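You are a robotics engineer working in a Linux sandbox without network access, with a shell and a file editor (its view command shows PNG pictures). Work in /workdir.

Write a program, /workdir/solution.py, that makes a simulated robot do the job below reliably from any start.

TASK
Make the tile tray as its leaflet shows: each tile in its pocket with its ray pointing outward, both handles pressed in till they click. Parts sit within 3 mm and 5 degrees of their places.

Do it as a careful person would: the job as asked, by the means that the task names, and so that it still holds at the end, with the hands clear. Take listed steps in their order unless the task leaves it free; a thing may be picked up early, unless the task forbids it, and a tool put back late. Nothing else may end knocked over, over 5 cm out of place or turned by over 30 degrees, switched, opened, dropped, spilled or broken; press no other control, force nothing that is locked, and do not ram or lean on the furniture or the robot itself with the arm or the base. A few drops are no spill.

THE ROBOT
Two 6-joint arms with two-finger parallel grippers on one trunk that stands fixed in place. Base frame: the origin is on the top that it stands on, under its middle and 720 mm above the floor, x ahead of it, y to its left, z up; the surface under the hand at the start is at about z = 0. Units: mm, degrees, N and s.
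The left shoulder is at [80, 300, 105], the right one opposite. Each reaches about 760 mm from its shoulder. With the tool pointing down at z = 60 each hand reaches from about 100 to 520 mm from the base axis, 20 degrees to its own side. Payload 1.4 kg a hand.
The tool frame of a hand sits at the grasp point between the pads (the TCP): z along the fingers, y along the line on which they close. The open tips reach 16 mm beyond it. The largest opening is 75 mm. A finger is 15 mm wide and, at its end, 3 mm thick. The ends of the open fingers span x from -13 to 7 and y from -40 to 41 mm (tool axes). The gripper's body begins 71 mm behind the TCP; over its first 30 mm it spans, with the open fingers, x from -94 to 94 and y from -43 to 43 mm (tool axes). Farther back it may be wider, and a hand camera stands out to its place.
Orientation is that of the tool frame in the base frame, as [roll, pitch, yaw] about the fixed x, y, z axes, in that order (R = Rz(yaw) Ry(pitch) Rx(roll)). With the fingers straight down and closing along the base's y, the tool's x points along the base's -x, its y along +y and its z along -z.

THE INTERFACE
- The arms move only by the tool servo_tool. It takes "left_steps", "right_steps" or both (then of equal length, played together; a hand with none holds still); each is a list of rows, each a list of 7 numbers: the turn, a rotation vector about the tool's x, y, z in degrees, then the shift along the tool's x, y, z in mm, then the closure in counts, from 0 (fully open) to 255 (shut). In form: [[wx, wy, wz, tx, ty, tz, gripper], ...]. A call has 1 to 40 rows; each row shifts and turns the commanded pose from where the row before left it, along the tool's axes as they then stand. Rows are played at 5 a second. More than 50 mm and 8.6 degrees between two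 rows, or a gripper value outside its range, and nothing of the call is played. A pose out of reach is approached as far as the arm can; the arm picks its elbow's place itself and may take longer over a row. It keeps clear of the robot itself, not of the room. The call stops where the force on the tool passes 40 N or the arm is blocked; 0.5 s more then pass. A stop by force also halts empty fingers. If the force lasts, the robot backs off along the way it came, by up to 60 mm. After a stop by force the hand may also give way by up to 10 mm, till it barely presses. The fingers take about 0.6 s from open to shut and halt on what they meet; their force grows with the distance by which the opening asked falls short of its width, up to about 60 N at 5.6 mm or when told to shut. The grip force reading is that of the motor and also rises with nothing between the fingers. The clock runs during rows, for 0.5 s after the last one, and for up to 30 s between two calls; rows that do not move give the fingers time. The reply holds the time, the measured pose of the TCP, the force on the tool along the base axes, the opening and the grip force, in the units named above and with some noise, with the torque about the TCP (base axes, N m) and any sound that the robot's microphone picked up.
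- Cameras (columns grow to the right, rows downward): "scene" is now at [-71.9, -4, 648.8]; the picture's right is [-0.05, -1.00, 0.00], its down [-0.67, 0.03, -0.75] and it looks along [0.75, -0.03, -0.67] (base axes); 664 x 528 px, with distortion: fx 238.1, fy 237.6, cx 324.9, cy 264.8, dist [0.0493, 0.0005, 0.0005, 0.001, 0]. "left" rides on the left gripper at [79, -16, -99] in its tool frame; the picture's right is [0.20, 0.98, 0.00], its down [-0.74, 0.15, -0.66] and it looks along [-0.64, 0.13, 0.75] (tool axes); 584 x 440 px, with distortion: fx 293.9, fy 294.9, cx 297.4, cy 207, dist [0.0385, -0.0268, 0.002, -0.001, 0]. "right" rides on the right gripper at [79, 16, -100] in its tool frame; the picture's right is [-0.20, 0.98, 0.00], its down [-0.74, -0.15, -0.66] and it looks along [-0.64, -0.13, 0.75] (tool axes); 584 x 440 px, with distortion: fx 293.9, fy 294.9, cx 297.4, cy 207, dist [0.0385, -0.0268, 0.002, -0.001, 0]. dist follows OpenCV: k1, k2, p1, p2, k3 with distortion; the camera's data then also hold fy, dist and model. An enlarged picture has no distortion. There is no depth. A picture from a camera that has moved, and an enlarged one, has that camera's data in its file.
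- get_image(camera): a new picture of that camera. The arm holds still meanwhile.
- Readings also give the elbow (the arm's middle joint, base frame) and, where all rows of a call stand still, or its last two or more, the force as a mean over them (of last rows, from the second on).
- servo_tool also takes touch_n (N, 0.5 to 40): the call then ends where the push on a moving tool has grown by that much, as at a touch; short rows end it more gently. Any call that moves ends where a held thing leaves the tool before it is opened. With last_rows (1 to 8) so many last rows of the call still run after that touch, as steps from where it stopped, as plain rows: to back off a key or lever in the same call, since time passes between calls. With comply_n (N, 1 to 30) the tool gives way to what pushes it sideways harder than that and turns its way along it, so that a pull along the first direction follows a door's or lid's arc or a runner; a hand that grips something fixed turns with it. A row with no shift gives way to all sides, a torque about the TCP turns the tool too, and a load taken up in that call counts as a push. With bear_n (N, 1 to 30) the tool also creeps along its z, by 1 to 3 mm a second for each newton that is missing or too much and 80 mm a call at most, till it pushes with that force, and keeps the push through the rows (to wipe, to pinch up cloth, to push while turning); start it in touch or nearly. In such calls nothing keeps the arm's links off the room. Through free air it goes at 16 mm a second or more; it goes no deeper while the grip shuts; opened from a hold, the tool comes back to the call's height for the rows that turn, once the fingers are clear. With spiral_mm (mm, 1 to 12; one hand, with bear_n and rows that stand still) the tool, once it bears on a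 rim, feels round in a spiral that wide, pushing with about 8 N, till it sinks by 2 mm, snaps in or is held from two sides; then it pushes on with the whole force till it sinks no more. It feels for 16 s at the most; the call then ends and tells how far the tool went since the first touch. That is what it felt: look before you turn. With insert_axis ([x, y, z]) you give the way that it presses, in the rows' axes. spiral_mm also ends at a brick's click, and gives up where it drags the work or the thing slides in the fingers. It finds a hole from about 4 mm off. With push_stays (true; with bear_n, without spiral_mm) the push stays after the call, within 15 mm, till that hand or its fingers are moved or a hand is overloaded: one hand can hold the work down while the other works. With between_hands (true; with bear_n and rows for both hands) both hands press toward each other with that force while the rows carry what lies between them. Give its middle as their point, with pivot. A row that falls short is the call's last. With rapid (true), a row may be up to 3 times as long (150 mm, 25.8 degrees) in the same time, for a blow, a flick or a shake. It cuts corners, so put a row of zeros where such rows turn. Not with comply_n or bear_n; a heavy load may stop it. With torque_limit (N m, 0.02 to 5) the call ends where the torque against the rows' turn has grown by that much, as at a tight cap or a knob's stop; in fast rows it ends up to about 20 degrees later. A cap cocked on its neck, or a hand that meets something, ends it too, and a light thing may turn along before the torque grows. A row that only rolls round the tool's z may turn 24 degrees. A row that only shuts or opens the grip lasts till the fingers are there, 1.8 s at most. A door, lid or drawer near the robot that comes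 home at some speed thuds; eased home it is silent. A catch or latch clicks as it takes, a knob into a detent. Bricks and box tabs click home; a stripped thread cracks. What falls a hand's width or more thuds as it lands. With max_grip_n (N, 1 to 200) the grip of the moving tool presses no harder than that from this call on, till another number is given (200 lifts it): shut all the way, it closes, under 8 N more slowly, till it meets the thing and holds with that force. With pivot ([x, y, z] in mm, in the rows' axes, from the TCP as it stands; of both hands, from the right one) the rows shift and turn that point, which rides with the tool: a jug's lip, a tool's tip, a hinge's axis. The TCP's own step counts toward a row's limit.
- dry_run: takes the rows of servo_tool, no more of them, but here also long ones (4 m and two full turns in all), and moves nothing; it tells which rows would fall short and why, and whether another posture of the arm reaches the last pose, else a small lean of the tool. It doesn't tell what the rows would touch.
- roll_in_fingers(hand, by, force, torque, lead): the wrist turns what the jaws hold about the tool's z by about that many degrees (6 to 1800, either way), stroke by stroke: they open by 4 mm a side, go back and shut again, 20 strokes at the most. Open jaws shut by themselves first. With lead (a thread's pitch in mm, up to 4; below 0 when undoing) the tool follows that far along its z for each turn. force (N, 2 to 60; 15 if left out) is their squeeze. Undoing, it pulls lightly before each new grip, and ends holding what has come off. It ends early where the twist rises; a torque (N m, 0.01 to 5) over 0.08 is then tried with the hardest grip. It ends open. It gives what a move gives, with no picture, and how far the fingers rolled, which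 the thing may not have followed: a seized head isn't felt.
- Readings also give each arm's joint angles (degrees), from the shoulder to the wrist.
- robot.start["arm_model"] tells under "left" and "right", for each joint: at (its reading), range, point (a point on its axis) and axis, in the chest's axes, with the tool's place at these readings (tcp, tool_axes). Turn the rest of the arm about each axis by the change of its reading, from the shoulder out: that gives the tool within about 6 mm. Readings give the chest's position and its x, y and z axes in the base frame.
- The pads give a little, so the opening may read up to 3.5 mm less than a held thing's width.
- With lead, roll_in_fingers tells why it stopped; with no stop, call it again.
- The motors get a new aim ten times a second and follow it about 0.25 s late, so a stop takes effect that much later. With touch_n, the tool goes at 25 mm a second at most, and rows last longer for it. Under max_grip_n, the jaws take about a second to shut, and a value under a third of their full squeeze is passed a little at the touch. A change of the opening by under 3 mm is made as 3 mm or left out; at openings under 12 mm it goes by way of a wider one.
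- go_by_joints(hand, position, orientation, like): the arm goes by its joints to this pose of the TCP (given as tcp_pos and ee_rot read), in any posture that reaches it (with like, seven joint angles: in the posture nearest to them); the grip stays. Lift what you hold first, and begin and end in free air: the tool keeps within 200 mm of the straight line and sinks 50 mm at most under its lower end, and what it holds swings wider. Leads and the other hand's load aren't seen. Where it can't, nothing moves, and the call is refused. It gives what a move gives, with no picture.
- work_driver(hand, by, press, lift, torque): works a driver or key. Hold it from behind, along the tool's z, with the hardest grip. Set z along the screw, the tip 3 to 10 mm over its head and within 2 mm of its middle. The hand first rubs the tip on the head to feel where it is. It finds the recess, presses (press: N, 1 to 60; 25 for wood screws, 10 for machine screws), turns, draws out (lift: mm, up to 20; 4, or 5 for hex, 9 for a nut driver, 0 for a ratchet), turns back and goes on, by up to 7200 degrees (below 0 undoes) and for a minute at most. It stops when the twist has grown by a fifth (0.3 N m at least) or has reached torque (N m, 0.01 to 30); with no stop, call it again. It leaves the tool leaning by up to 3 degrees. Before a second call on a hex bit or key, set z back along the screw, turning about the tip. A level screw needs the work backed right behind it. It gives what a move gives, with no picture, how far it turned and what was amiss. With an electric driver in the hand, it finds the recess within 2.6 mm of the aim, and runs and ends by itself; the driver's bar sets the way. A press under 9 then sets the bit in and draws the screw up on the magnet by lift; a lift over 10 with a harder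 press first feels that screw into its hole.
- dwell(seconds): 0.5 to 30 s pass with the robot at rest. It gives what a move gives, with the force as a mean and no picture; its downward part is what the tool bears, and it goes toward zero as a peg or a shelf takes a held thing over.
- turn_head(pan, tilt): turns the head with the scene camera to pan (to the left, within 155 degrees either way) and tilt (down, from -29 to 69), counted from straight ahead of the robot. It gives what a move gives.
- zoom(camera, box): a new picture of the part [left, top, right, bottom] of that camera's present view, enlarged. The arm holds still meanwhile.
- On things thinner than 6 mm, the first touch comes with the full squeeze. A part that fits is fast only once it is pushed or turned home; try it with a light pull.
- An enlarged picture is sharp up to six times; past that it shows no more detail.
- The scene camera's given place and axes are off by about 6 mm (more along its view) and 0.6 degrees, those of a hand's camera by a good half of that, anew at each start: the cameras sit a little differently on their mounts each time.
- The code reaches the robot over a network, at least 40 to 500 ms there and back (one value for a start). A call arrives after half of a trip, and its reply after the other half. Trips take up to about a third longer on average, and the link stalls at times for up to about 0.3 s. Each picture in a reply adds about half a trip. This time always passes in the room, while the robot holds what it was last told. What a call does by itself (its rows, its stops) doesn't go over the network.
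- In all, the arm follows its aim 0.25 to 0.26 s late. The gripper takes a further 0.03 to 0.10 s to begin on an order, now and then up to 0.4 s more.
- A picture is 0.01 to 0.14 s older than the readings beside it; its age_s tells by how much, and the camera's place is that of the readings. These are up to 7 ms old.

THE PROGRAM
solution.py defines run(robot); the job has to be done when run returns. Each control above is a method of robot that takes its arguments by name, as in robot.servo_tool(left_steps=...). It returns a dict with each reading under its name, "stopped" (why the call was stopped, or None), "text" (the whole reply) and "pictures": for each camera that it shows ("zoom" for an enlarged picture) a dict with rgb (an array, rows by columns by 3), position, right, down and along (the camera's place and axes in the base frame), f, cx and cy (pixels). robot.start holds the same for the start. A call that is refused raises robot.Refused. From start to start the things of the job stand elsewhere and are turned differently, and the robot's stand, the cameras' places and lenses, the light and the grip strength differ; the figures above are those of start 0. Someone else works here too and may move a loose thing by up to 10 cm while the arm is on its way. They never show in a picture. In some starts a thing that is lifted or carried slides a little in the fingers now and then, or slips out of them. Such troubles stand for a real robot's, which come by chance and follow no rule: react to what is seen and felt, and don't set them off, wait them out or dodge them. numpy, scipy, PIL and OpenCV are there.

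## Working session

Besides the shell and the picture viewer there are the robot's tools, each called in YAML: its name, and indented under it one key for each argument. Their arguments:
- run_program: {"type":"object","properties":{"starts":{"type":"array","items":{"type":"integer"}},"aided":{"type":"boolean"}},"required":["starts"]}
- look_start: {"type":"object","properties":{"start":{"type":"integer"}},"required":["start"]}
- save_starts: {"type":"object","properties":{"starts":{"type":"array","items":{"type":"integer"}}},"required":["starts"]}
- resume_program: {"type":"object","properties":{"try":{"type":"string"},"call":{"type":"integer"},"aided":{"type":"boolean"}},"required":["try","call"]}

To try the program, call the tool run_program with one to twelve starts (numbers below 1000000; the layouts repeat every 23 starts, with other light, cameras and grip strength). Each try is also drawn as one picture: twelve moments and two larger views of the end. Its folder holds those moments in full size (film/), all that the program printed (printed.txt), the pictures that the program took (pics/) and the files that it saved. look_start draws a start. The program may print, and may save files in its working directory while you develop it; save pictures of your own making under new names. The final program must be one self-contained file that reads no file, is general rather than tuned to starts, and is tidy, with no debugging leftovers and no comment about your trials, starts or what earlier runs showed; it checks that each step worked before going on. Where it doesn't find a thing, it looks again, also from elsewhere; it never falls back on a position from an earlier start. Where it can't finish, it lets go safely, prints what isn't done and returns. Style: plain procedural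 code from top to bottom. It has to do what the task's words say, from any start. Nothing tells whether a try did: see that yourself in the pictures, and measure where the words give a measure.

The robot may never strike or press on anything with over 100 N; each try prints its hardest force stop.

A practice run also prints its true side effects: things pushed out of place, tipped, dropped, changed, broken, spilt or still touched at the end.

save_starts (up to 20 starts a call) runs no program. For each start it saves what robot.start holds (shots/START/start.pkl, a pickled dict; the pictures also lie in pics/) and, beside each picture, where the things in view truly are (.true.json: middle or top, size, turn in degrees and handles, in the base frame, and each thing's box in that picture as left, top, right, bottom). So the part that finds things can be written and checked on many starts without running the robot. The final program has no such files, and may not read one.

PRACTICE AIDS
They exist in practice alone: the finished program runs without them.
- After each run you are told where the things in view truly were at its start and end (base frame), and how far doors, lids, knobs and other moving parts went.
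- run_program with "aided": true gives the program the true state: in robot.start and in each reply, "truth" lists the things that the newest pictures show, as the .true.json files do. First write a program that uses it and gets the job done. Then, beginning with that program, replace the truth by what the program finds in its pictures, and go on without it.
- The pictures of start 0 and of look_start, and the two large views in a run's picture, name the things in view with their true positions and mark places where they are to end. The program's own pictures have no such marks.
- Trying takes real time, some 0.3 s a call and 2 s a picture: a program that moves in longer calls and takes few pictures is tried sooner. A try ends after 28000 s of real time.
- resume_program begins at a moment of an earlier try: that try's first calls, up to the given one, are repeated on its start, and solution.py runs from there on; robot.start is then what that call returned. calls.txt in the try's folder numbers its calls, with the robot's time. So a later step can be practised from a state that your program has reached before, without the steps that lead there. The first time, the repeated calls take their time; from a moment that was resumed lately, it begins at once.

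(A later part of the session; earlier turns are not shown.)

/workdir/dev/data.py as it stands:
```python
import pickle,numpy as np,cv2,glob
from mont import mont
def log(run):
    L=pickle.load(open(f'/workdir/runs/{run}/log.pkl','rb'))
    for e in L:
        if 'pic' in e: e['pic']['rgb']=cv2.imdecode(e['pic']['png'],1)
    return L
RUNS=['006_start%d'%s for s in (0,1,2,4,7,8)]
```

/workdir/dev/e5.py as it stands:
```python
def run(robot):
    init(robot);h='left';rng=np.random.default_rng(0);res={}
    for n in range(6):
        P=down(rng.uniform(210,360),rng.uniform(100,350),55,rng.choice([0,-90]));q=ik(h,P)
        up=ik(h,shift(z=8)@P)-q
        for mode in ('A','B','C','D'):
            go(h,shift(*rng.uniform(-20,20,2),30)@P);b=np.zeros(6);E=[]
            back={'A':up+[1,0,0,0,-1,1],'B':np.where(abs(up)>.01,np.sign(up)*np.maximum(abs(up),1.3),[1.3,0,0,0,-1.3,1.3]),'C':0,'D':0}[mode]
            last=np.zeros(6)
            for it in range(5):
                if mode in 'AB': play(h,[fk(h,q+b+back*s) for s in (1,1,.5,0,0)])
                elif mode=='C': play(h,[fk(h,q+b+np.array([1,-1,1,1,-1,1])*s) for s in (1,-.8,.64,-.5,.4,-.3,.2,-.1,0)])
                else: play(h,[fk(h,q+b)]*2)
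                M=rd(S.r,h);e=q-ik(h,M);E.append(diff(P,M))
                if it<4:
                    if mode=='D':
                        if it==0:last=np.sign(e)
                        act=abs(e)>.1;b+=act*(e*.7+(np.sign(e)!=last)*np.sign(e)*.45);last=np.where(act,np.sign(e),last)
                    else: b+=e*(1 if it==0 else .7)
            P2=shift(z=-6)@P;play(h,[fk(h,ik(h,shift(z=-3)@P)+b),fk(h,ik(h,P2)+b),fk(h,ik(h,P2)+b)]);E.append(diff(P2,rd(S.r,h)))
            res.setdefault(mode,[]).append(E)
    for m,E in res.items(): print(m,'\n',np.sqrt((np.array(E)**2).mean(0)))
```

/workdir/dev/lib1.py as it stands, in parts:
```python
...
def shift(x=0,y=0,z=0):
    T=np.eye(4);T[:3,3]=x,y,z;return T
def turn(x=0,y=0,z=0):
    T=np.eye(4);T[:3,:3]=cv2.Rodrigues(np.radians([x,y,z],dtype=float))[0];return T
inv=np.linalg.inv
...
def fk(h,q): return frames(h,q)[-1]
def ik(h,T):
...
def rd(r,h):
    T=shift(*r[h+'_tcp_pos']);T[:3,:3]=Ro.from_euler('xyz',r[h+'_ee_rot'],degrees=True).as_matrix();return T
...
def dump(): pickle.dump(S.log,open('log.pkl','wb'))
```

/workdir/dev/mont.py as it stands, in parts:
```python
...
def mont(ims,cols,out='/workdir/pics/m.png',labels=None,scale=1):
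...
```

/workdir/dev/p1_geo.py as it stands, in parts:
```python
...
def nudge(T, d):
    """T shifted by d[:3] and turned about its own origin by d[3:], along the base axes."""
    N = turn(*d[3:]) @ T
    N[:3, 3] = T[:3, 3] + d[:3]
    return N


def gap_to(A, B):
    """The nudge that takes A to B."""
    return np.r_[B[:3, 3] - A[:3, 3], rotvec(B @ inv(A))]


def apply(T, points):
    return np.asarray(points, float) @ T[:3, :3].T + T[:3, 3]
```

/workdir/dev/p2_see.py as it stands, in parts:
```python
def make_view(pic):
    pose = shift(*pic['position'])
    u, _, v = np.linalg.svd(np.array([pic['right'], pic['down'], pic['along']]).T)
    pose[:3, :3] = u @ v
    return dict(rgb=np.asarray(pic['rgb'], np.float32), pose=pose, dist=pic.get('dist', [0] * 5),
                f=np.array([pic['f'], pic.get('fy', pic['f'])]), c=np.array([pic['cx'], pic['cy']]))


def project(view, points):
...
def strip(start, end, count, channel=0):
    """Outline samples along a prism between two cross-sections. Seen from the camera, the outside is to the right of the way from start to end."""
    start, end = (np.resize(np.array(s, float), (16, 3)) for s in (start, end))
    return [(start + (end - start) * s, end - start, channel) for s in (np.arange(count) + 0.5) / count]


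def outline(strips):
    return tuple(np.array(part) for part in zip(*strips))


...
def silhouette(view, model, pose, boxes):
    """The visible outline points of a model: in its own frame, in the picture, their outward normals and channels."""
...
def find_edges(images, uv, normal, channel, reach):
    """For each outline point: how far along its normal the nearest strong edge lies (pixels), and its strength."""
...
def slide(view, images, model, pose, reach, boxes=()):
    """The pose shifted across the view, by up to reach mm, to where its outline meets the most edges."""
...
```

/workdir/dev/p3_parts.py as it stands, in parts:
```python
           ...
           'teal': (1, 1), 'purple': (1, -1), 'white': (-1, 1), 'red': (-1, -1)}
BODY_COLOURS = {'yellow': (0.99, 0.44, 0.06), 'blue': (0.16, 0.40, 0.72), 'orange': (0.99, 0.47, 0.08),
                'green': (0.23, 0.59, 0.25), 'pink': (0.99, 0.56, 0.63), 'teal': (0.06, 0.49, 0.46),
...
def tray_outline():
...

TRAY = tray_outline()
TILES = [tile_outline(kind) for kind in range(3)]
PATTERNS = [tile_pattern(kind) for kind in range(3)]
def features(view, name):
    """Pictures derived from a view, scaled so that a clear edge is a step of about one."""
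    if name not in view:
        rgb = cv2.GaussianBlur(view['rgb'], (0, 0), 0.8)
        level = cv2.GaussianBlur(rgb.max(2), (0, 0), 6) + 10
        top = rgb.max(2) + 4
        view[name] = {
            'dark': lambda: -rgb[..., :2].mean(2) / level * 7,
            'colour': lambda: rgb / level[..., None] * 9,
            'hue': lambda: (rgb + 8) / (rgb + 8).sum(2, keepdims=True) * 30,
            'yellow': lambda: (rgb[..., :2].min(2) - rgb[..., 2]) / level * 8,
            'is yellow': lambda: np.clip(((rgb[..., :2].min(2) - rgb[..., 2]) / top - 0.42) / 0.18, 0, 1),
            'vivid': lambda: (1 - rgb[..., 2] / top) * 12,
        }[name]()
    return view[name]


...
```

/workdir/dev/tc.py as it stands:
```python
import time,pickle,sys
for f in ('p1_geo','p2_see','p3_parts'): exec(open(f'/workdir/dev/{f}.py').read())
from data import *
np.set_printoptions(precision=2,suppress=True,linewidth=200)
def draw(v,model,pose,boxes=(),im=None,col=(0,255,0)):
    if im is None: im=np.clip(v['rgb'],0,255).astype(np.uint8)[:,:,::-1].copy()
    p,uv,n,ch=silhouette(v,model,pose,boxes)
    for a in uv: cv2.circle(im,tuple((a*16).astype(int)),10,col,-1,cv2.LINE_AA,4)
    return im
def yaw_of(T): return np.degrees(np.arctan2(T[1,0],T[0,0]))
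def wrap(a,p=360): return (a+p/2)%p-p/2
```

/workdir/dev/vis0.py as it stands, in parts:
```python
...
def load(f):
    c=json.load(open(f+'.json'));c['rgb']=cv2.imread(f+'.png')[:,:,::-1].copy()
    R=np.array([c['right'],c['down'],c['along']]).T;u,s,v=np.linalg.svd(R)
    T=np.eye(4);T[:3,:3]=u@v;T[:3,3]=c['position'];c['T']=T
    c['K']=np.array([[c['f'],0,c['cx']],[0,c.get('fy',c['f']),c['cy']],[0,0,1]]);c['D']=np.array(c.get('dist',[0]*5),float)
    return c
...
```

View /workdir/pics/m.png

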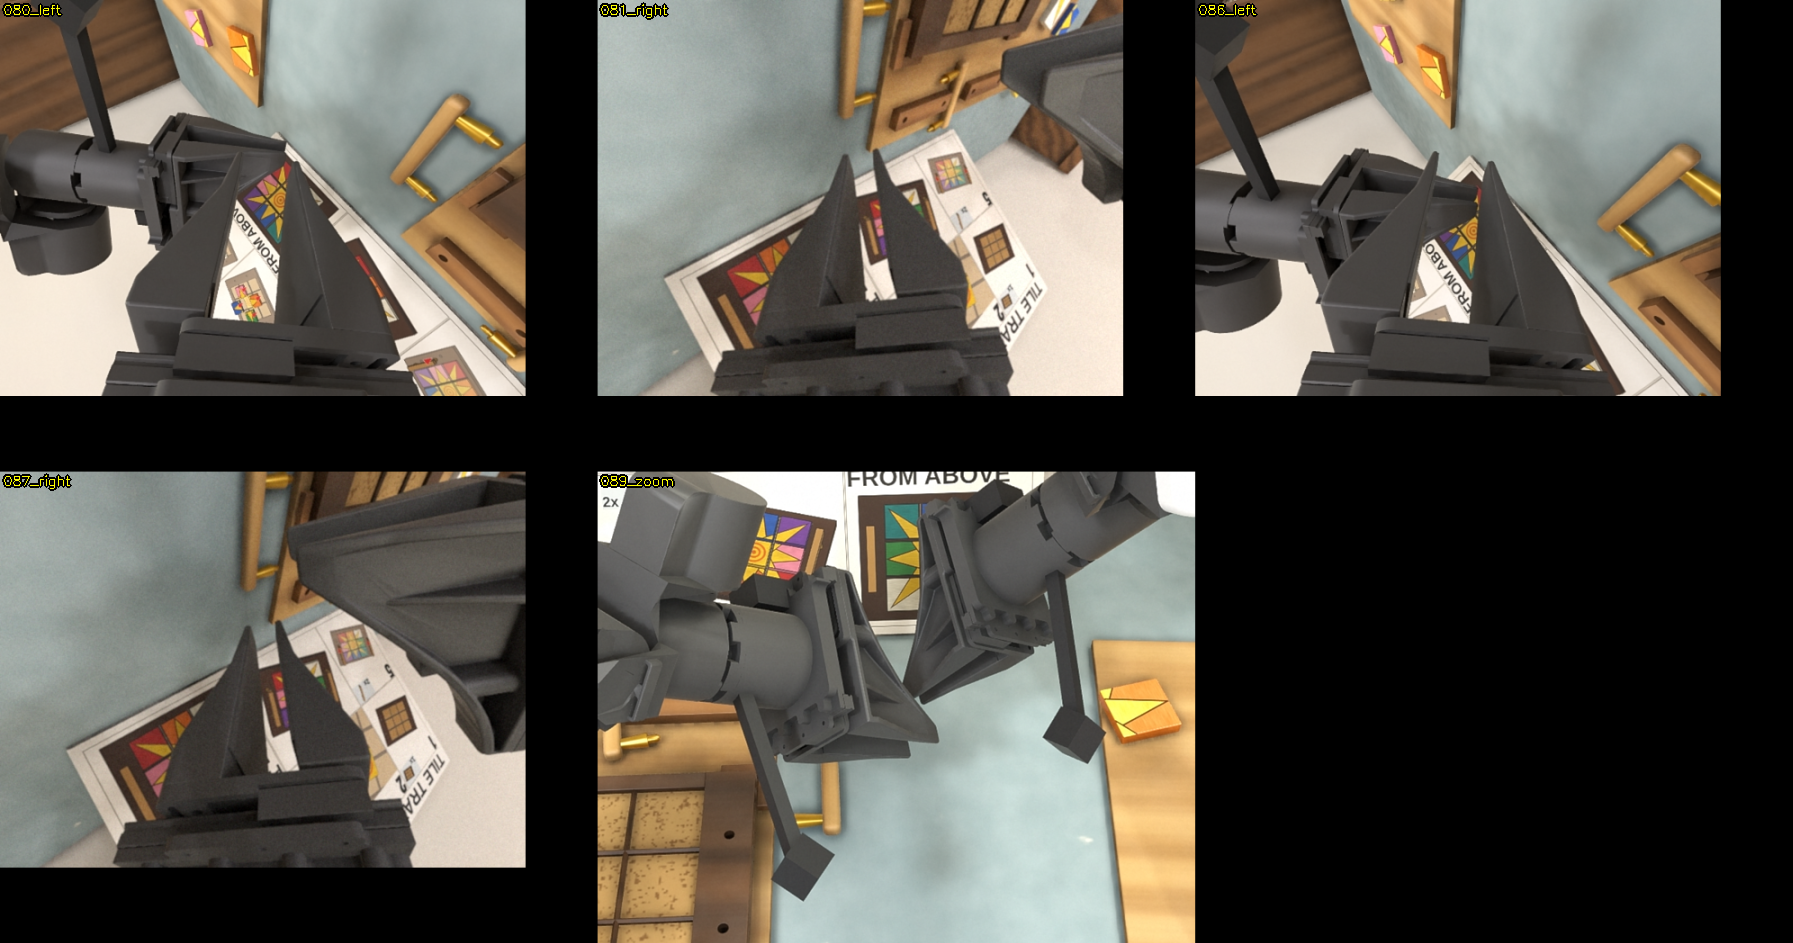

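```bash
cd /workdir/dev
sed -i 's/rng.uniform(210,360)/rng.uniform(245,360)/' e5.py; cat lib1.py e5.py > ../solution.py
```

```text
(no output)
```

run_program:
  starts: [3,5]
  aided: true

```text
start 3: the program ran to its end; ended at 281 s after 168 calls; force stops 0; side effects: none; picture: runs/011_start3/film.png
truly, at the start (base frame, mm): teal tile middle [211.0, 509.0, 15.0], turned 170.0 degrees; blue tile middle [357.0, 497.0, 15.0], turned -17.0 degrees; purple tile middle [279.0, -393.0, 15.0], turned 166.0 degrees; green tile middle [334.0, -303.0, 15.0], turned 21.0 degrees; yellow tile middle [451.0, 446.0, 15.0], turned 149.0 degrees; pink tile middle [431.0, -336.0, 15.0], turned -67.0 degrees; white tile middle [331.0, 408.0, 15.0], turned 163.0 degrees; orange tile middle [400.0, -212.0, 15.0], turned 13.0 degrees; red tile middle [226.0, 377.0, 15.0], turned 12.0 degrees; tray handle middle [353.0, 44.0, 6.0], turned 91.0 degrees; tray handle middle [422.0, 185.0, 16.0], turned -82.0 degrees; tile parts board middle [321.0, -327.0, 5.0], turned -94.0 degrees; tile work board middle [305.0, 295.0, 11.0], turned -90.0 degrees; tray frame middle [260.0, 197.0, 17.0], turned -90.0 degrees; tile tray leaflet middle [597.0, 62.0, 133.0], turned -90.0 degrees
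truly, at the end (base frame, mm): blue tile middle [357.0, 497.0, 15.0], turned -17.0 degrees; purple tile middle [279.0, -393.0, 15.0], turned 166.0 degrees; green tile middle [334.0, -303.0, 15.0], turned 21.0 degrees; yellow tile middle [451.0, 446.0, 15.0], turned 149.0 degrees; pink tile middle [431.0, -336.0, 15.0], turned -67.0 degrees; white tile middle [331.0, 408.0, 15.0], turned 162.0 degrees; orange tile middle [400.0, -212.0, 15.0], turned 13.0 degrees; red tile middle [254.0, 430.0, 15.0], turned 11.0 degrees; tray handle middle [353.0, 44.0, 6.0], turned 91.0 degrees; tray handle middle [422.0, 185.0, 16.0], turned -79.0 degrees; tray frame middle [260.0, 197.0, 17.0], turned -90.0 degrees; tile work board middle [305.0, 295.0, 11.0], turned -90.0 degrees; tile parts board middle [321.0, -327.0, 5.0], turned -94.0 degrees; tile tray leaflet middle [597.0, 62.0, 133.0], turned -90.0 degrees
A 
 [[0.86 0.76 2.78 0.34 0.21 0.74]
 [0.76 0.75 1.33 0.11 0.3  0.17]
 [0.52 0.44 0.44 0.15 0.18 0.15]
 [0.46 0.42 0.84 0.13 0.11 0.19]
 [0.66 0.52 0.9  0.07 0.14 0.12]
 [0.78 0.18 1.52 0.16 0.17 0.2 ]]
B 
 [[1.02 1.46 3.63 0.48 0.23 0.71]
 [0.49 0.66 1.32 0.15 0.15 0.19]
 [0.72 0.65 0.63 0.21 0.09 0.15]
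 [0.62 0.67 0.54 0.14 0.18 0.12]
 [0.86 0.5  0.63 0.19 0.11 0.21]
 [1.04 0.36 0.69 0.2  0.16 0.17]]
C 
 [[1.02 1.39 0.87 0.12 0.14 0.18]
 [1.67 0.78 0.68 0.23 0.26 0.16]
 [0.66 0.18 0.69 0.1  0.2  0.14]
 [0.79 0.58 0.57 0.07 0.2  0.16]
 [0.61 0.25 0.41 0.08 0.1  0.12]
 [2.08 1.34 3.76 0.22 0.53 0.13]]
D 
 [[1.46 1.49 2.76 0.11 0.26 0.14]
 [0.38 0.76 0.42 0.07 0.19 0.16]
 [0.67 0.61 0.99 0.07 0.14 0.07]
 [0.77 0.4  0.89 0.12 0.2  0.14]
 [0.66 0.34 0.66 0.09 0.18 0.16]
 [1.46 0.78 2.96 0.15 0.27 0.16]]

start 5: the program ran to its end; ended at 249 s after 168 calls; force stops 0; side effects: none; picture: runs/011_start5/film.png
truly, at the start (base frame, mm): teal tile middle [445.0, 334.0, 15.0], turned 2.0 degrees; blue tile middle [348.0, 481.0, 12.0], turned 93.0 degrees; purple tile middle [352.0, -245.0, 15.0], turned 88.0 degrees; green tile middle [433.0, -345.0, 15.0], turned -89.0 degrees; yellow tile middle [464.0, 422.0, 15.0], turned -93.0 degrees; pink tile middle [225.0, -221.0, 15.0], turned 1.0 degrees; white tile middle [523.0, 268.0, 12.0], turned -132.0 degrees; orange tile middle [456.0, -236.0, 15.0], turned -162.0 degrees; red tile middle [299.0, 343.0, 15.0], turned -30.0 degrees; tray handle middle [426.0, 139.0, 16.0], turned 174.0 degrees; tray handle middle [481.0, -91.0, 6.0], turned 5.0 degrees; tile work board middle [355.0, 245.0, 11.0], turned -90.0 degrees; tile parts board middle [337.0, -326.0, 5.0], turned -92.0 degrees; tray frame middle [310.0, 147.0, 17.0], turned -90.0 degrees; tile tray leaflet middle [640.0, 10.0, 133.0], turned -90.0 degrees
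truly, at the end (base frame, mm): teal tile middle [445.0, 334.0, 15.0], turned 2.0 degrees; blue tile middle [348.0, 481.0, 12.0], turned 93.0 degrees; purple tile middle [352.0, -245.0, 15.0], turned 88.0 degrees; green tile middle [433.0, -345.0, 15.0], turned -89.0 degrees; yellow tile middle [464.0, 422.0, 15.0], turned -93.0 degrees; pink tile middle [225.0, -221.0, 15.0], turned 1.0 degrees; white tile middle [523.0, 268.0, 12.0], turned -132.0 degrees; orange tile middle [456.0, -236.0, 15.0], turned -162.0 degrees; red tile middle [299.0, 343.0, 15.0], turned -30.0 degrees; tray handle middle [426.0, 139.0, 16.0], turned 174.0 degrees; tray handle middle [481.0, -91.0, 6.0], turned 5.0 degrees; tray frame middle [310.0, 147.0, 17.0], turned -90.0 degrees; tile work board middle [355.0, 245.0, 11.0], turned -90.0 degrees; tile parts board middle [337.0, -326.0, 5.0], turned -92.0 degrees; tile tray leaflet middle [640.0, 10.0, 133.0], turned -90.0 degrees
A 
 [[0.97 1.25 2.27 0.47 0.38 0.7 ]
 [0.68 0.39 0.76 0.16 0.25 0.11]
 [0.87 0.64 0.72 0.18 0.18 0.14]
 [0.7  0.64 0.75 0.1  0.1  0.13]
 [0.59 0.6  0.98 0.17 0.21 0.2 ]
 [0.92 0.54 0.8  0.16 0.22 0.23]]
B 
 [[1.11 0.96 2.65 0.52 0.31 0.72]
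 [0.6  0.73 0.51 0.12 0.2  0.15]
 [0.85 0.74 0.63 0.16 0.17 0.12]
 [0.79 0.19 0.63 0.18 0.15 0.21]
 [0.38 0.54 0.72 0.08 0.14 0.21]
 [0.82 0.72 0.59 0.12 0.11 0.31]]
C 
 [[0.83 1.07 0.55 0.22 0.21 0.23]
 [1.85 1.22 1.15 0.16 0.39 0.14]
 [1.44 0.84 0.93 0.19 0.24 0.1 ]
 [0.6  0.56 0.55 0.07 0.09 0.08]
 [0.67 0.47 0.59 0.04 0.15 0.08]
 [3.14 1.66 4.27 0.33 0.84 0.09]]
D 
 [[1.6  1.78 1.92 0.23 0.44 0.24]
 [0.64 0.93 1.05 0.15 0.29 0.14]
 [0.97 0.78 1.48 0.14 0.23 0.12]
 [0.86 0.7  0.82 0.06 0.17 0.11]
 [0.91 0.42 0.79 0.06 0.21 0.1 ]
 [1.77 1.13 3.97 0.22 0.43 0.12]]
```

```bash
cd /workdir/dev
python3 - <<'E'
from tc import *
ims=[];lab=[]
for r in RUNS:
    for e in log(r):
        if 'handle' in e['tag'] and 'zoom' in e['tag']:
            ims.append(e['pic']['rgb'][:,:,::-1]);lab.append(r[4:]+e['tag'][11:])
            if len(ims)==1: print({k:v for k,v in e['pic'].items() if k not in('rgb','png')})
        if 'handle' in e['tag'] and len(ims)==0:print({k:v for k,v in e['pic'].items() if k not in('rgb','png')})
mont(ims,4,labels=lab,scale=.8)
E
```

```text
{'position': array([355.8, 131.6, 187.2]), 'right': array([ 0.19,  0.98, -0.05]), 'down': array([ 0.62, -0.08,  0.78]), 'along': array([ 0.76, -0.18, -0.63]), 'f': 293.9, 'cx': 297.4, 'cy': 207.0, 'fy': 294.9, 'dist': array([ 0.04, -0.03,  0.  , -0.  ,  0.  ]), 'model': 'radial', 'age_s': 0.044}
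{'position': array([478.5, 183.7, 180.6]), 'right': array([ 0.94, -0.33, -0.  ]), 'down': array([-0.25, -0.71,  0.66]), 'along': array([-0.22, -0.62, -0.75]), 'f': 293.9, 'cx': 297.4, 'cy': 207.0, 'fy': 294.9, 'dist': array([ 0.04, -0.03,  0.  , -0.  ,  0.  ]), 'model': 'radial', 'age_s': 0.048}
{'position': array([478.5, 183.8, 180.5]), 'right': array([ 0.94, -0.33, -0.  ]), 'down': array([-0.24, -0.71,  0.66]), 'along': array([-0.22, -0.62, -0.75]), 'f': 664.5, 'cx': 285.7, 'cy': 376.8, 'age_s': 0.04}
```

View /workdir/pics/m.png

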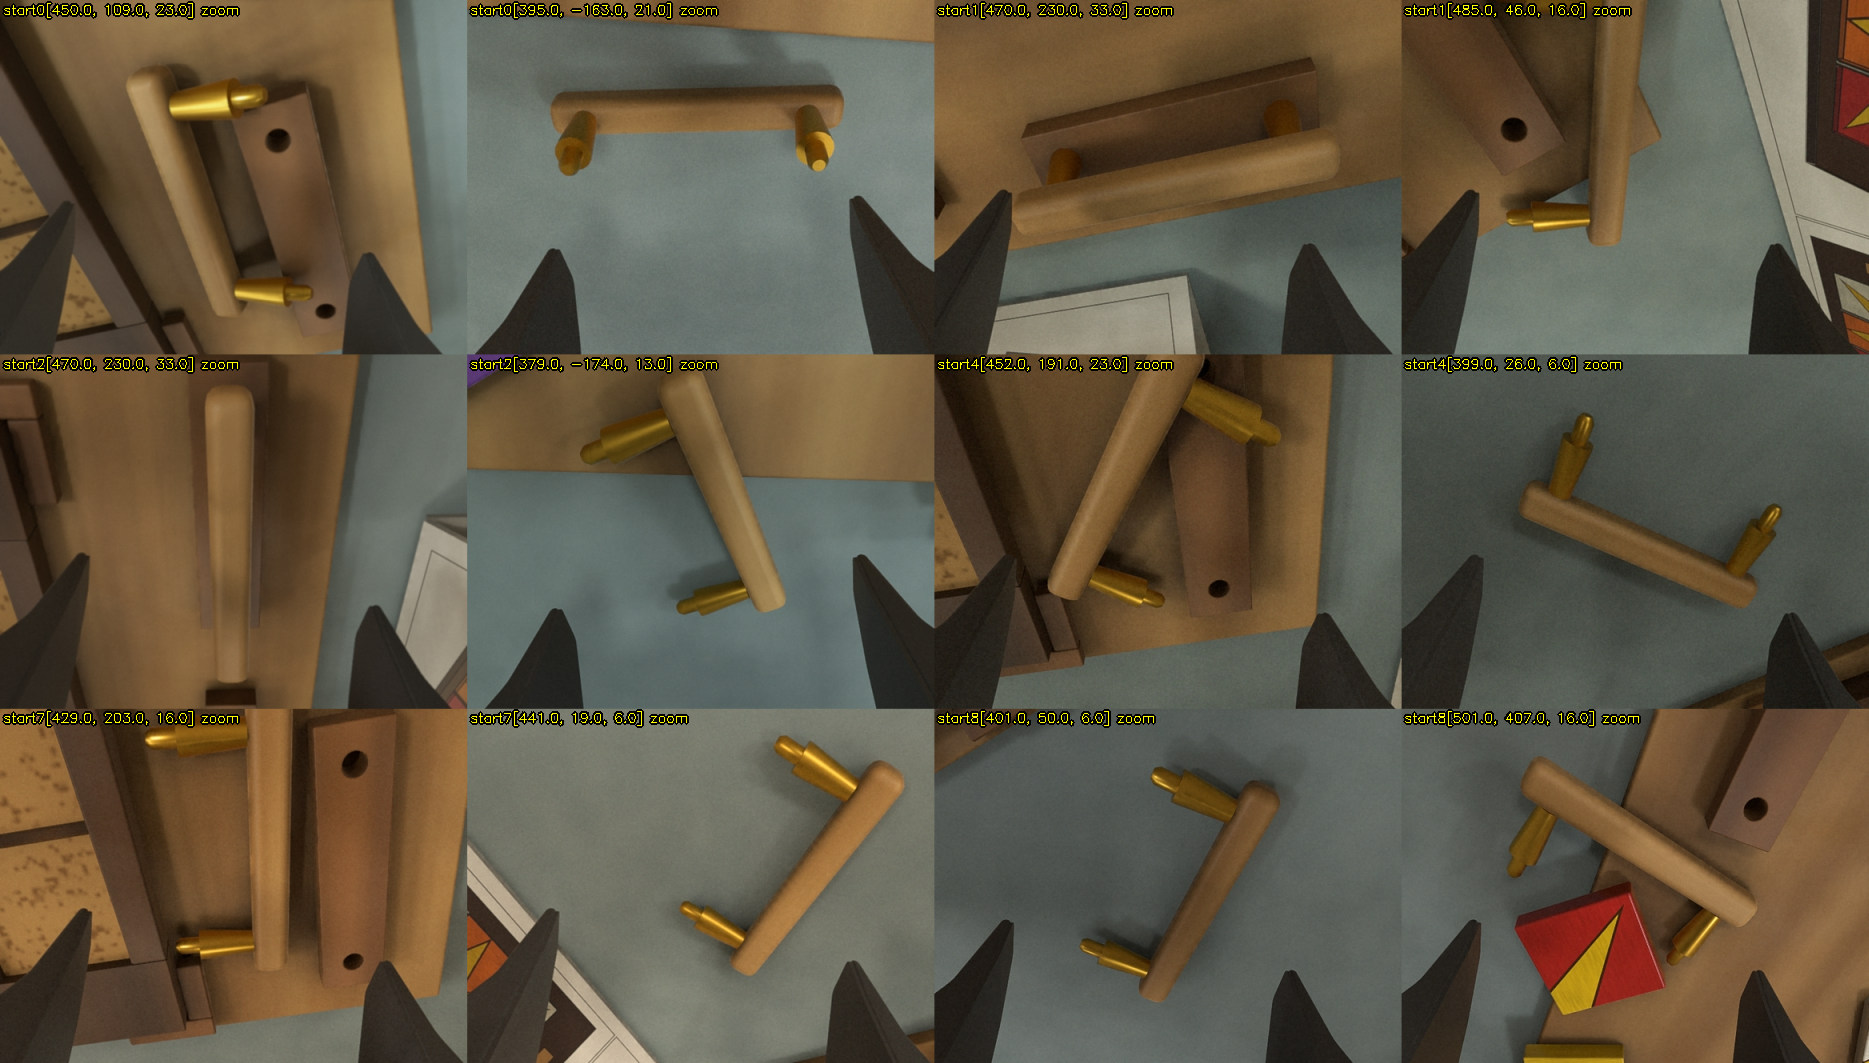

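```bash
cd /workdir/dev; python3 - <<'E'
from tc import *
ims=[];lab=[]
def brass(v):
    rgb=cv2.GaussianBlur(v['rgb'],(0,0),.8);r,g,b=[rgb[...,i]+3 for i in range(3)]
    return b/r,g/r
for r in RUNS:
    for e in log(r):
        if e['tag']=='zoom12':
            v=make_view(e['pic'])
            for t in e['truth']:
                if 'handle' in t['name']:
                    u=project(v,[t['centre']])[0].astype(int);sl=np.s_[max(u[1]-60,0):u[1]+60,max(u[0]-75,0):u[0]+75]
                    br,gr=brass(v)
                    a=e['pic']['rgb'][sl][:,:,::-1];b=np.clip(255*(1-br[sl]/.6),0,255).astype(np.uint8)
                    ims.append(cv2.resize(np.hstack([a,np.dstack([b]*3)]),None,fx=2,fy=2));lab.append(r[4:])
                    m=br[sl]<np.percentile(br[sl],1.5);print(r,np.percentile(br[sl],[.3,1,2,4,8,20,50]),np.percentile(gr[sl][m],[10,50,90]))
mont(ims,3,labels=lab)
E
```

```text
006_start0 [0.19 0.22 0.25 0.33 0.38 0.44 0.47] [0.64 0.71 0.75]
006_start0 [0.51 0.56 0.74 1.04 1.04 1.05 1.06] [0.8  0.81 0.85]
006_start1 [0.07 0.09 0.27 0.33 0.37 0.42 0.45] [0.54 0.57 0.58]
006_start1 [0.13 0.19 0.25 0.31 0.39 0.42 0.51] [0.61 0.69 0.73]
006_start2 [0.06 0.08 0.27 0.32 0.36 0.41 0.44] [0.52 0.55 0.57]
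006_start2 [0.19 0.19 0.22 0.45 0.47 0.96 0.98] [0.7  0.71 0.72]
006_start4 [0.12 0.16 0.23 0.3  0.36 0.41 0.44] [0.6  0.68 0.73]
006_start4 [0.16 0.18 0.23 0.42 0.46 0.98 0.99] [0.67 0.71 0.72]
006_start7 [0.12 0.17 0.2  0.29 0.33 0.39 0.42] [0.56 0.62 0.68]
006_start7 [0.18 0.22 0.28 0.43 0.46 0.94 0.95] [0.7  0.72 0.74]
006_start8 [0.16 0.2  0.28 0.38 0.41 0.94 0.96] [0.67 0.7  0.73]
006_start8 [0.12 0.14 0.15 0.18 0.22 0.37 0.43] [0.21 0.26 0.61]
```

View /workdir/pics/m.png

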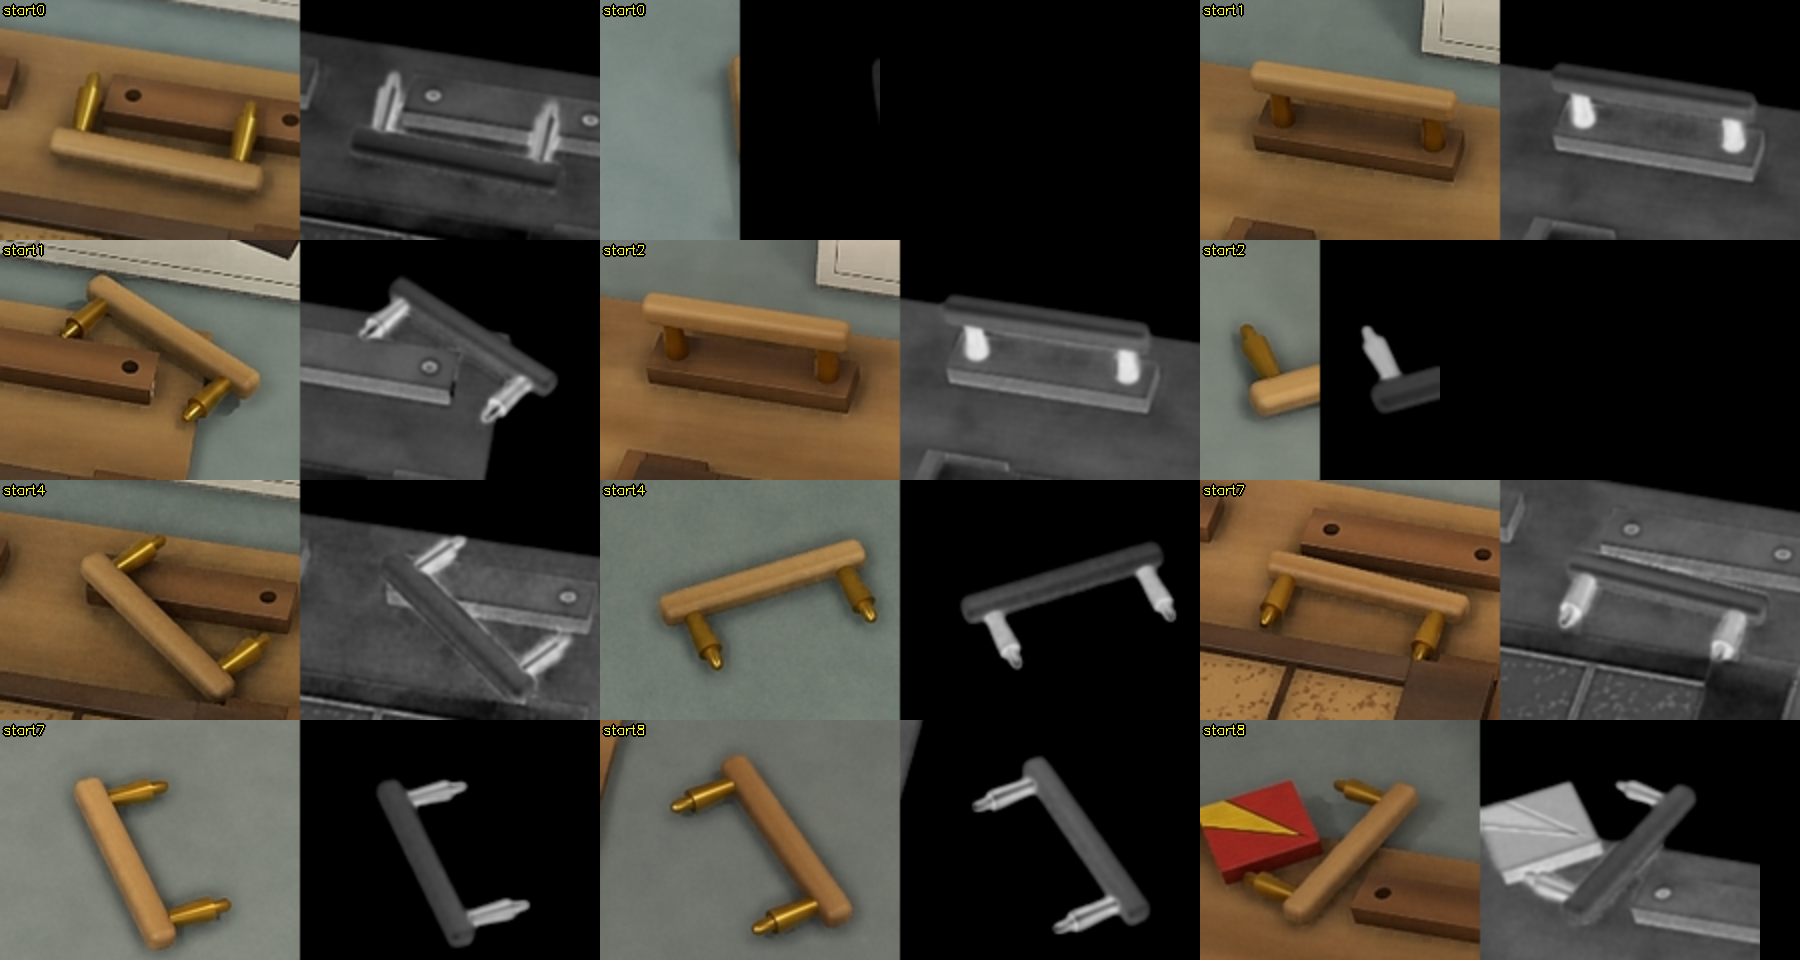

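```bash
cd /workdir/dev; python3 - <<'E'
s=open('p3_parts.py').read()
a=s.index("BODY_COLOURS");b=s.index("PITCH =")
s=s[:a]+"""BODY_COLOURS = {'yellow': (0.95, 0.44, 0.05), 'blue': (0.18, 0.39, 0.70), 'orange': (0.96, 0.48, 0.09),
                'green': (0.24, 0.56, 0.25), 'pink': (1.00, 0.58, 0.65), 'teal': (0.07, 0.52, 0.48),
                'purple': (0.47, 0.25, 0.57), 'white': (1.00, 0.96, 0.86), 'red': (0.82, 0.18, 0.14)}
"""+s[b:]
s=s.replace("""TRAY = tray_outline()
""",'''def handle_outline():
    """The handle's frame lies in the middle of its bar, x along the bar and the pins towards -z."""
    angles = np.radians([90 * k + a for k in range(4) for a in (0, 30, 60, 90)])
    corners = np.repeat([(1, 1), (-1, 1), (-1, -1), (1, -1)], 4, 0)
    rounded = corners * (6 - BAR_ROUND) + BAR_ROUND * np.c_[np.cos(angles), np.sin(angles)]
    ends = [np.c_[np.full(16, x), rounded] for x in (-43, 43)]
    strips = strip(*ends, 22) + strip(*ends[::-1], 22)
    for side in (1, -1):
        for across in (np.eye(4), turn(x=90)):
            cap = np.c_[side * (42 + rounded[:, 0]), np.zeros(16), rounded[:, 1]][rounded[:, 0] > 0]
            strips += strip(*(apply(across, cap + (0, y * side, 0)) for y in (-2.5, 2.5)), 3)
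            strips += strip(*(apply(across, cap + (0, y * side, 0)) for y in (2.5, -2.5)), 0)
        angles = np.arange(16) * np.pi / 8
        rings = [np.c_[36 * side + r * np.cos(angles), r * np.sin(angles), np.full(16, z)] for z, r in POST]
        for i, count in ((0, 9), (2, 3)):
            strips += strip(rings[i], rings[i + 1], count, 1) + strip(rings[i + 1], rings[i], count, 1)
    return outline(strips)


TRAY = tray_outline()
HANDLE = handle_outline()
''')
s=s.replace("RINGS =","BAR_ROUND = 3.5\nPOST = ((-7, 3.5), (-26.5, 5.0), (-28.5, 2.7), (-33, 2.7))\nRINGS =",1)
s=s.replace("""            'vivid': lambda: (1 - rgb[..., 2] / top) * 12,
""","""            'brass': lambda: (rgb[..., 1] - rgb[..., 2]) / (rgb[..., :2].sum(2) + 8) * 20,
""").replace("/ top - 0.42) / 0.18","/ top - 0.45) / 0.15")
open('p3_parts.py','w').write(s)
E
cat > t_cal.py <<'E'
# offline calibration of logged runs -> calibrated views in views.pkl
from tc import *
import lib1 as K
out=[]
for r in RUNS:
    L=log(r);tr=[t for e in L for t in e['truth'] if t['name']=='tray frame'][0]['centre'];T0=shift(tr[0],tr[1],24)
    O=[o for o in pickle.load(open('trayfits.pkl','rb')) if o['run']==r and o['share']>.6]
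    qs=[K.ik('left',K.rd(o['read'],'left')) for o in O];X=np.mean([inv(K.rd(o['read'],'left'))@o['view']['pose'] for o in O],0)
    meas=[o['T0']@inv(o['T'])@o['view']['pose']@inv(X) for o in O]
    f=lambda q,x:shift(*x[12:15])@K.fk('left',q+x[:6])@nudge(np.eye(4),x[6:12])
    x=least_squares(lambda x:np.r_[(np.array([gap_to(f(q,x),m) for q,m in zip(qs,meas)])/[.5,.5,.5,.15,.15,.15]).ravel(),x/np.r_[[2]*6,[3]*3,[.4]*3,[10]*3]],np.zeros(15)).x
    for e in L:
        if e['cam']=='left':
            R=K.rd(e['read'],'left');e['fix']=f(K.ik('left',R),x)@inv(R)
        out.append((r,{k:v for k,v in e.items() if k!='pic'}|{'pic':{k:v for k,v in e['pic'].items() if k!='rgb'}}))
pickle.dump(out,open('views.pkl','wb'))
E
python3 t_cal.py; cat >> tc.py <<'E'
def views(test):
    for r,e in pickle.load(open('/workdir/dev/views.pkl','rb')):
        if test(e):
            v=make_view(dict(e['pic'],rgb=cv2.imdecode(e['pic']['png'],1)));v['pose']=e.get('fix',np.eye(4))@v['pose'];yield r,e,v
E
cat > t_h0.py <<'E'
from tc import *
def guess(t,sgn): return shift(*t['centre'])@turn(z=t['yaw']+90)@turn(x=sgn*t['tilt'])@shift(z=15)
ims=[]
for r,e,v in views(lambda e:'handle' in e['tag'] and 'zoom' in e['tag']):
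    t=[t for t in e['truth'] if 'handle' in t['name'] and str(t['centre']) in e['tag']]
    if not t: continue
    t=t[0];im=[features(v,'colour'),features(v,'brass')];box=lambda T:[(T,(46.5,4.7,4.7))]
    best=max((fit([(v,im)],HANDLE,slide(v,im,HANDLE,guess(t,s)@shift(),16),(4,3,2,1.5,1,.7,.5),boxes=box) for s in (1,-1)),key=lambda f:f[1])
    T=best[0];print(r,e['cam'],t['centre'],t['tilt'],round(best[1],2),apply(T,[0,0,-15])-t['centre'],np.degrees(np.arccos(T[2,2])).round(1),best[2])
    ims.append(draw(v,HANDLE,T,box(T)))
mont(ims[:6],3)
E
python3 t_h0.py
```

```text
006_start0 left [450.0, 109.0, 23.0] 111 0.76 [3.05 0.58 9.33] 108.8 [0.31 0.43 0.96 0.52 0.73 0.18]
006_start0 right [395.0, -163.0, 21.0] 180 0.7 [  1.17 -13.41   0.3 ] 175.4 [0.09 0.13 0.36 0.6  0.34 0.16]
006_start1 left [470.0, 230.0, 33.0] 0 0.72 [-0.98 -1.38  1.84] 1.9 [0.2  0.19 0.32 0.51 1.09 0.34]
006_start1 left [485.0, 46.0, 16.0] 90 0.74 [-0.57  1.16 12.27] 88.7 [0.1  0.6  1.34 0.64 0.96 0.2 ]
006_start2 left [470.0, 230.0, 33.0] 0 0.82 [0.26 6.56 1.06] 5.2 [0.15 0.4  1.33 2.58 3.8  0.36]
006_start2 right [379.0, -174.0, 13.0] 86 0.22 [15.41  6.81  7.07] 85.3 [0.75 0.98 2.32 3.65 2.35 0.97]
006_start4 left [452.0, 191.0, 23.0] 90 0.22 [-12.81  -8.76  11.72] 90.5 [0.49 1.17 1.89 3.85 2.67 1.3 ]
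006_start4 left [399.0, 26.0, 6.0] 90 0.54 [1.88 0.29 2.57] 92.7 [0.22 0.21 0.52 0.53 1.02 0.25]
006_start7 left [429.0, 203.0, 16.0] 90 0.76 [-1.3   4.23 13.62] 89.9 [0.1  0.42 1.11 0.61 0.63 0.13]
006_start7 left [441.0, 19.0, 6.0] 90 0.74 [-1.07 -5.26 13.6 ] 89.2 [0.3  0.51 1.27 0.45 0.74 0.15]
006_start8 left [401.0, 50.0, 6.0] 90 0.79 [ 3.41  4.1  13.54] 88.3 [0.2  0.6  1.29 0.47 0.84 0.2 ]
006_start8 left [501.0, 407.0, 16.0] 90 0.75 [0.06 2.03 6.04] 86.2 [0.07 0.31 0.84 1.23 1.49 0.36]
```

View /workdir/pics/m.png

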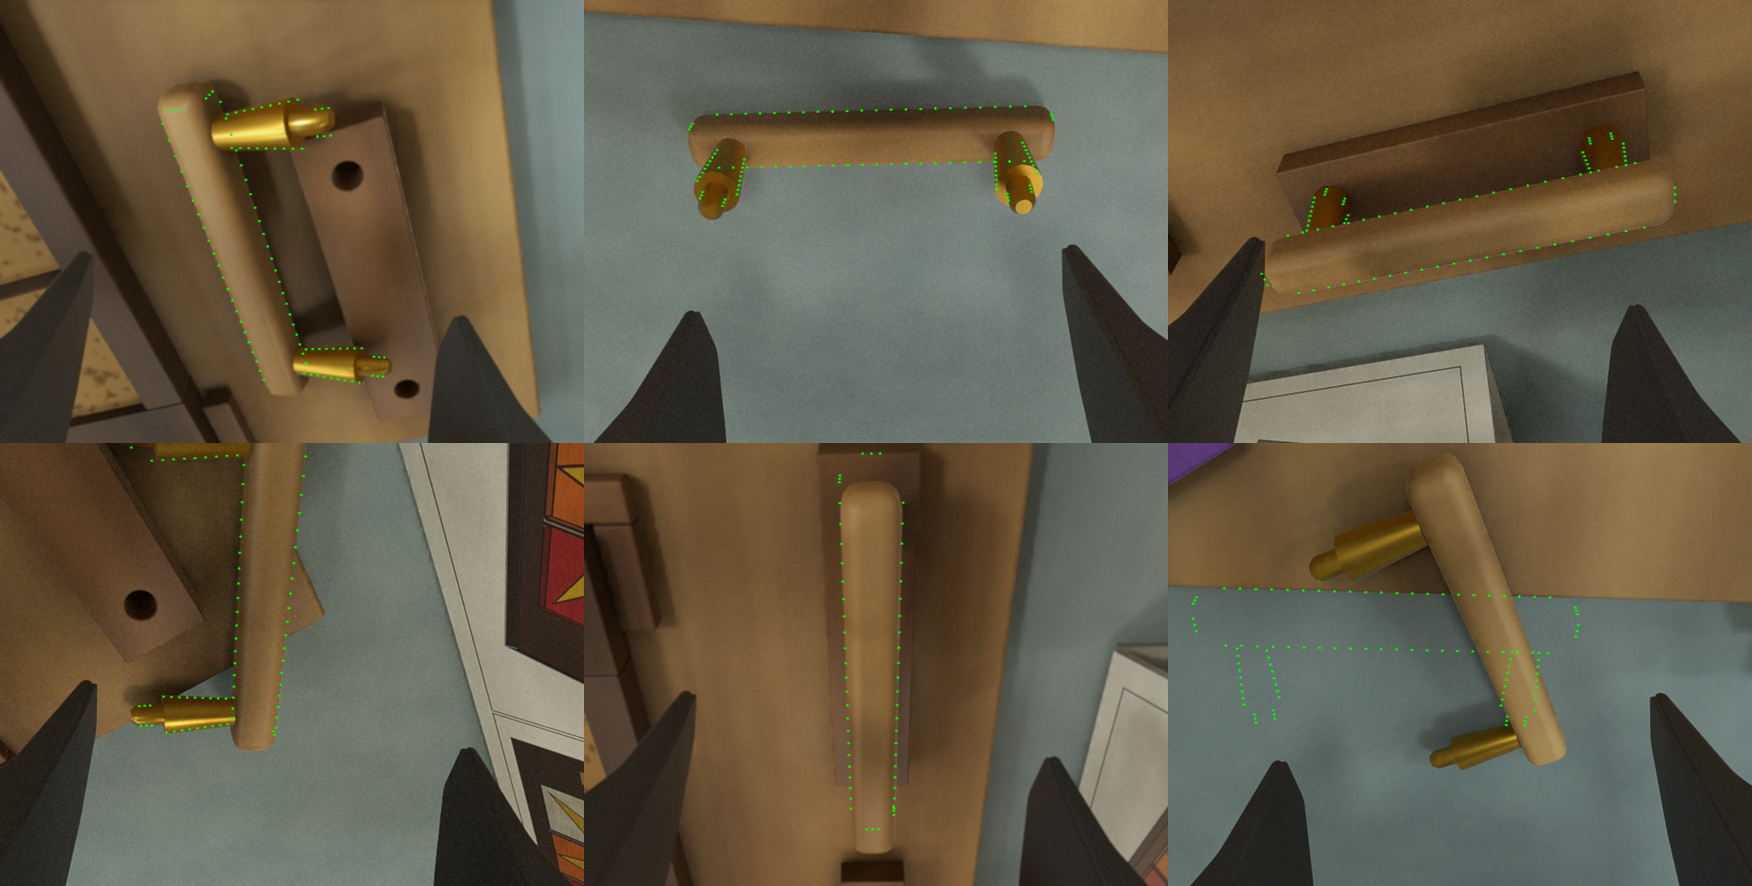

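```bash
cd /workdir/dev; python3 - <<'E'
s=open('p3_parts.py').read()
a=s.index("def handle_outline");b=s.index("TRAY = tray")
s=s[:a]+'''def handle_outline():
    """The handle's frame lies in the middle of its bar, x along the bar and the pins towards -z."""
    angles = np.radians([90 * k + a for k in range(4) for a in (0, 30, 60, 90)])
    corners = np.repeat([(1, 1), (-1, 1), (-1, -1), (1, -1)], 4, 0)
    across, lengthwise = (corners * (np.array(half) - BAR_ROUND) + BAR_ROUND * np.c_[np.cos(angles), np.sin(angles)]
                          for half in (BAR[1:], BAR[:2]))
    prisms = [([np.insert(across, 0, x, 1) for x in (-43, 43)], 22, 0)]
    prisms += [([np.insert(lengthwise, axis, d, 1) for d in (-3, 3)], 4, 0) for axis in (1, 2)]
    angles = np.arange(16) * np.pi / 8
    for x in (-POST_X, POST_X):
        rings = [np.c_[x + r * np.cos(angles), r * np.sin(angles), np.full(16, z)] for z, r in POST]
        prisms += [(rings[:2], 9, 1), (rings[2:], 3, 1)]
    return outline([s for (a, b), count, channel in prisms for s in strip(a, b, count, channel) + strip(b, a, count, channel)])


'''+s[b:]
s=s.replace("BAR_ROUND = 3.5","BAR, BAR_ROUND, POST_X = (48, 6, 6), 3.5, 36")
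open('p3_parts.py','w').write(s)
E
cat > t_h0.py <<'E'
from tc import *
def guess(t,sgn): return shift(*t['centre'])@turn(z=t['yaw']+90)@turn(x=sgn*t['tilt'])@shift(z=15)
D=[];box=lambda T:[(T,(46,4.5,4.5))]
for r,e,v in views(lambda e:'handle' in e['tag'] and e['cam']=='left'):
    t=[t for t in e['truth'] if 'handle' in t['name'] and str(t['centre']) in e['tag']]
    if not t or t[0]['tilt']!=90 or t[0]['centre'][2] not in(6,16) or 'zoom' not in e['tag']: continue
    t=t[0];im=[features(v,'colour'),features(v,'brass')]
    best=max((fit([(v,im)],HANDLE,slide(v,im,HANDLE,guess(t,s),10),(4,3,2,1.5,1,.7,.5),(5,5,.05,1,1,5),boxes=box) for s in (1,-1)),key=lambda f:f[1])
    T=best[0];D.append((v,im,T))
    p,uv,n,ch=silhouette(v,HANDLE,T,box(T));m,st=find_edges(im,uv,n,ch,7);m=m*norm(apply(T,p)-v['pose'][:3,3],axis=1)/v['f'][0]
    G={'side':(ch==0)&(abs(p[:,0])<43),'end':(ch==0)&(abs(p[:,0])>46),'post0':(ch==1)&(p[:,2]>-14),'post1':(ch==1)&(p[:,2]<-20)&(p[:,2]>-27),'pin':p[:,2]<-28}
    print(r,t['centre'],round(best[1],2),apply(T,[0,0,-15])-t['centre'],{k:round(float(np.mean(m[g&(st>.4)])),2) for k,g in G.items()},'spacing',np.mean((m*np.sign((project(v,apply(T,p+np.sign(p[:,:1])*[.01,0,0]))-uv)*n).sum(1))[ch==1]).round(2))
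ims=[draw(v,HANDLE,T,box(T)) for v,im,T in D]
mont(ims[:6],3)
E
python3 t_h0.py
```

```text
006_start1 [485.0, 46.0, 16.0] 0.63 [-0.86 -2.96  2.76] {'side': 0.33, 'end': 0.07, 'post0': 0.27, 'post1': 0.42, 'pin': 0.25} spacing 0.22
006_start4 [399.0, 26.0, 6.0] 0.51 [1.94 0.65 1.5 ] {'side': 0.25, 'end': 0.32, 'post0': 0.33, 'post1': 0.43, 'pin': 0.17} spacing 0.5
006_start7 [429.0, 203.0, 16.0] 0.66 [ 0.12 -1.06  0.42] {'side': 0.49, 'end': -0.1, 'post0': 0.36, 'post1': 0.55, 'pin': 0.33} spacing 0.24
006_start7 [441.0, 19.0, 6.0] 0.51 [2.08 0.21 0.93] {'side': 0.42, 'end': 0.55, 'post0': 0.53, 'post1': 0.52, 'pin': 0.23} spacing 0.83
006_start8 [401.0, 50.0, 6.0] 0.52 [ 1.57 -2.36  1.13] {'side': 0.38, 'end': 0.29, 'post0': 0.46, 'post1': 0.52, 'pin': 0.28} spacing 0.73
006_start8 [501.0, 407.0, 16.0] 0.6 [0.03 3.41 2.41] {'side': 0.39, 'end': 0.03, 'post0': 0.19, 'post1': 0.39, 'pin': 0.14} spacing 0.31
```

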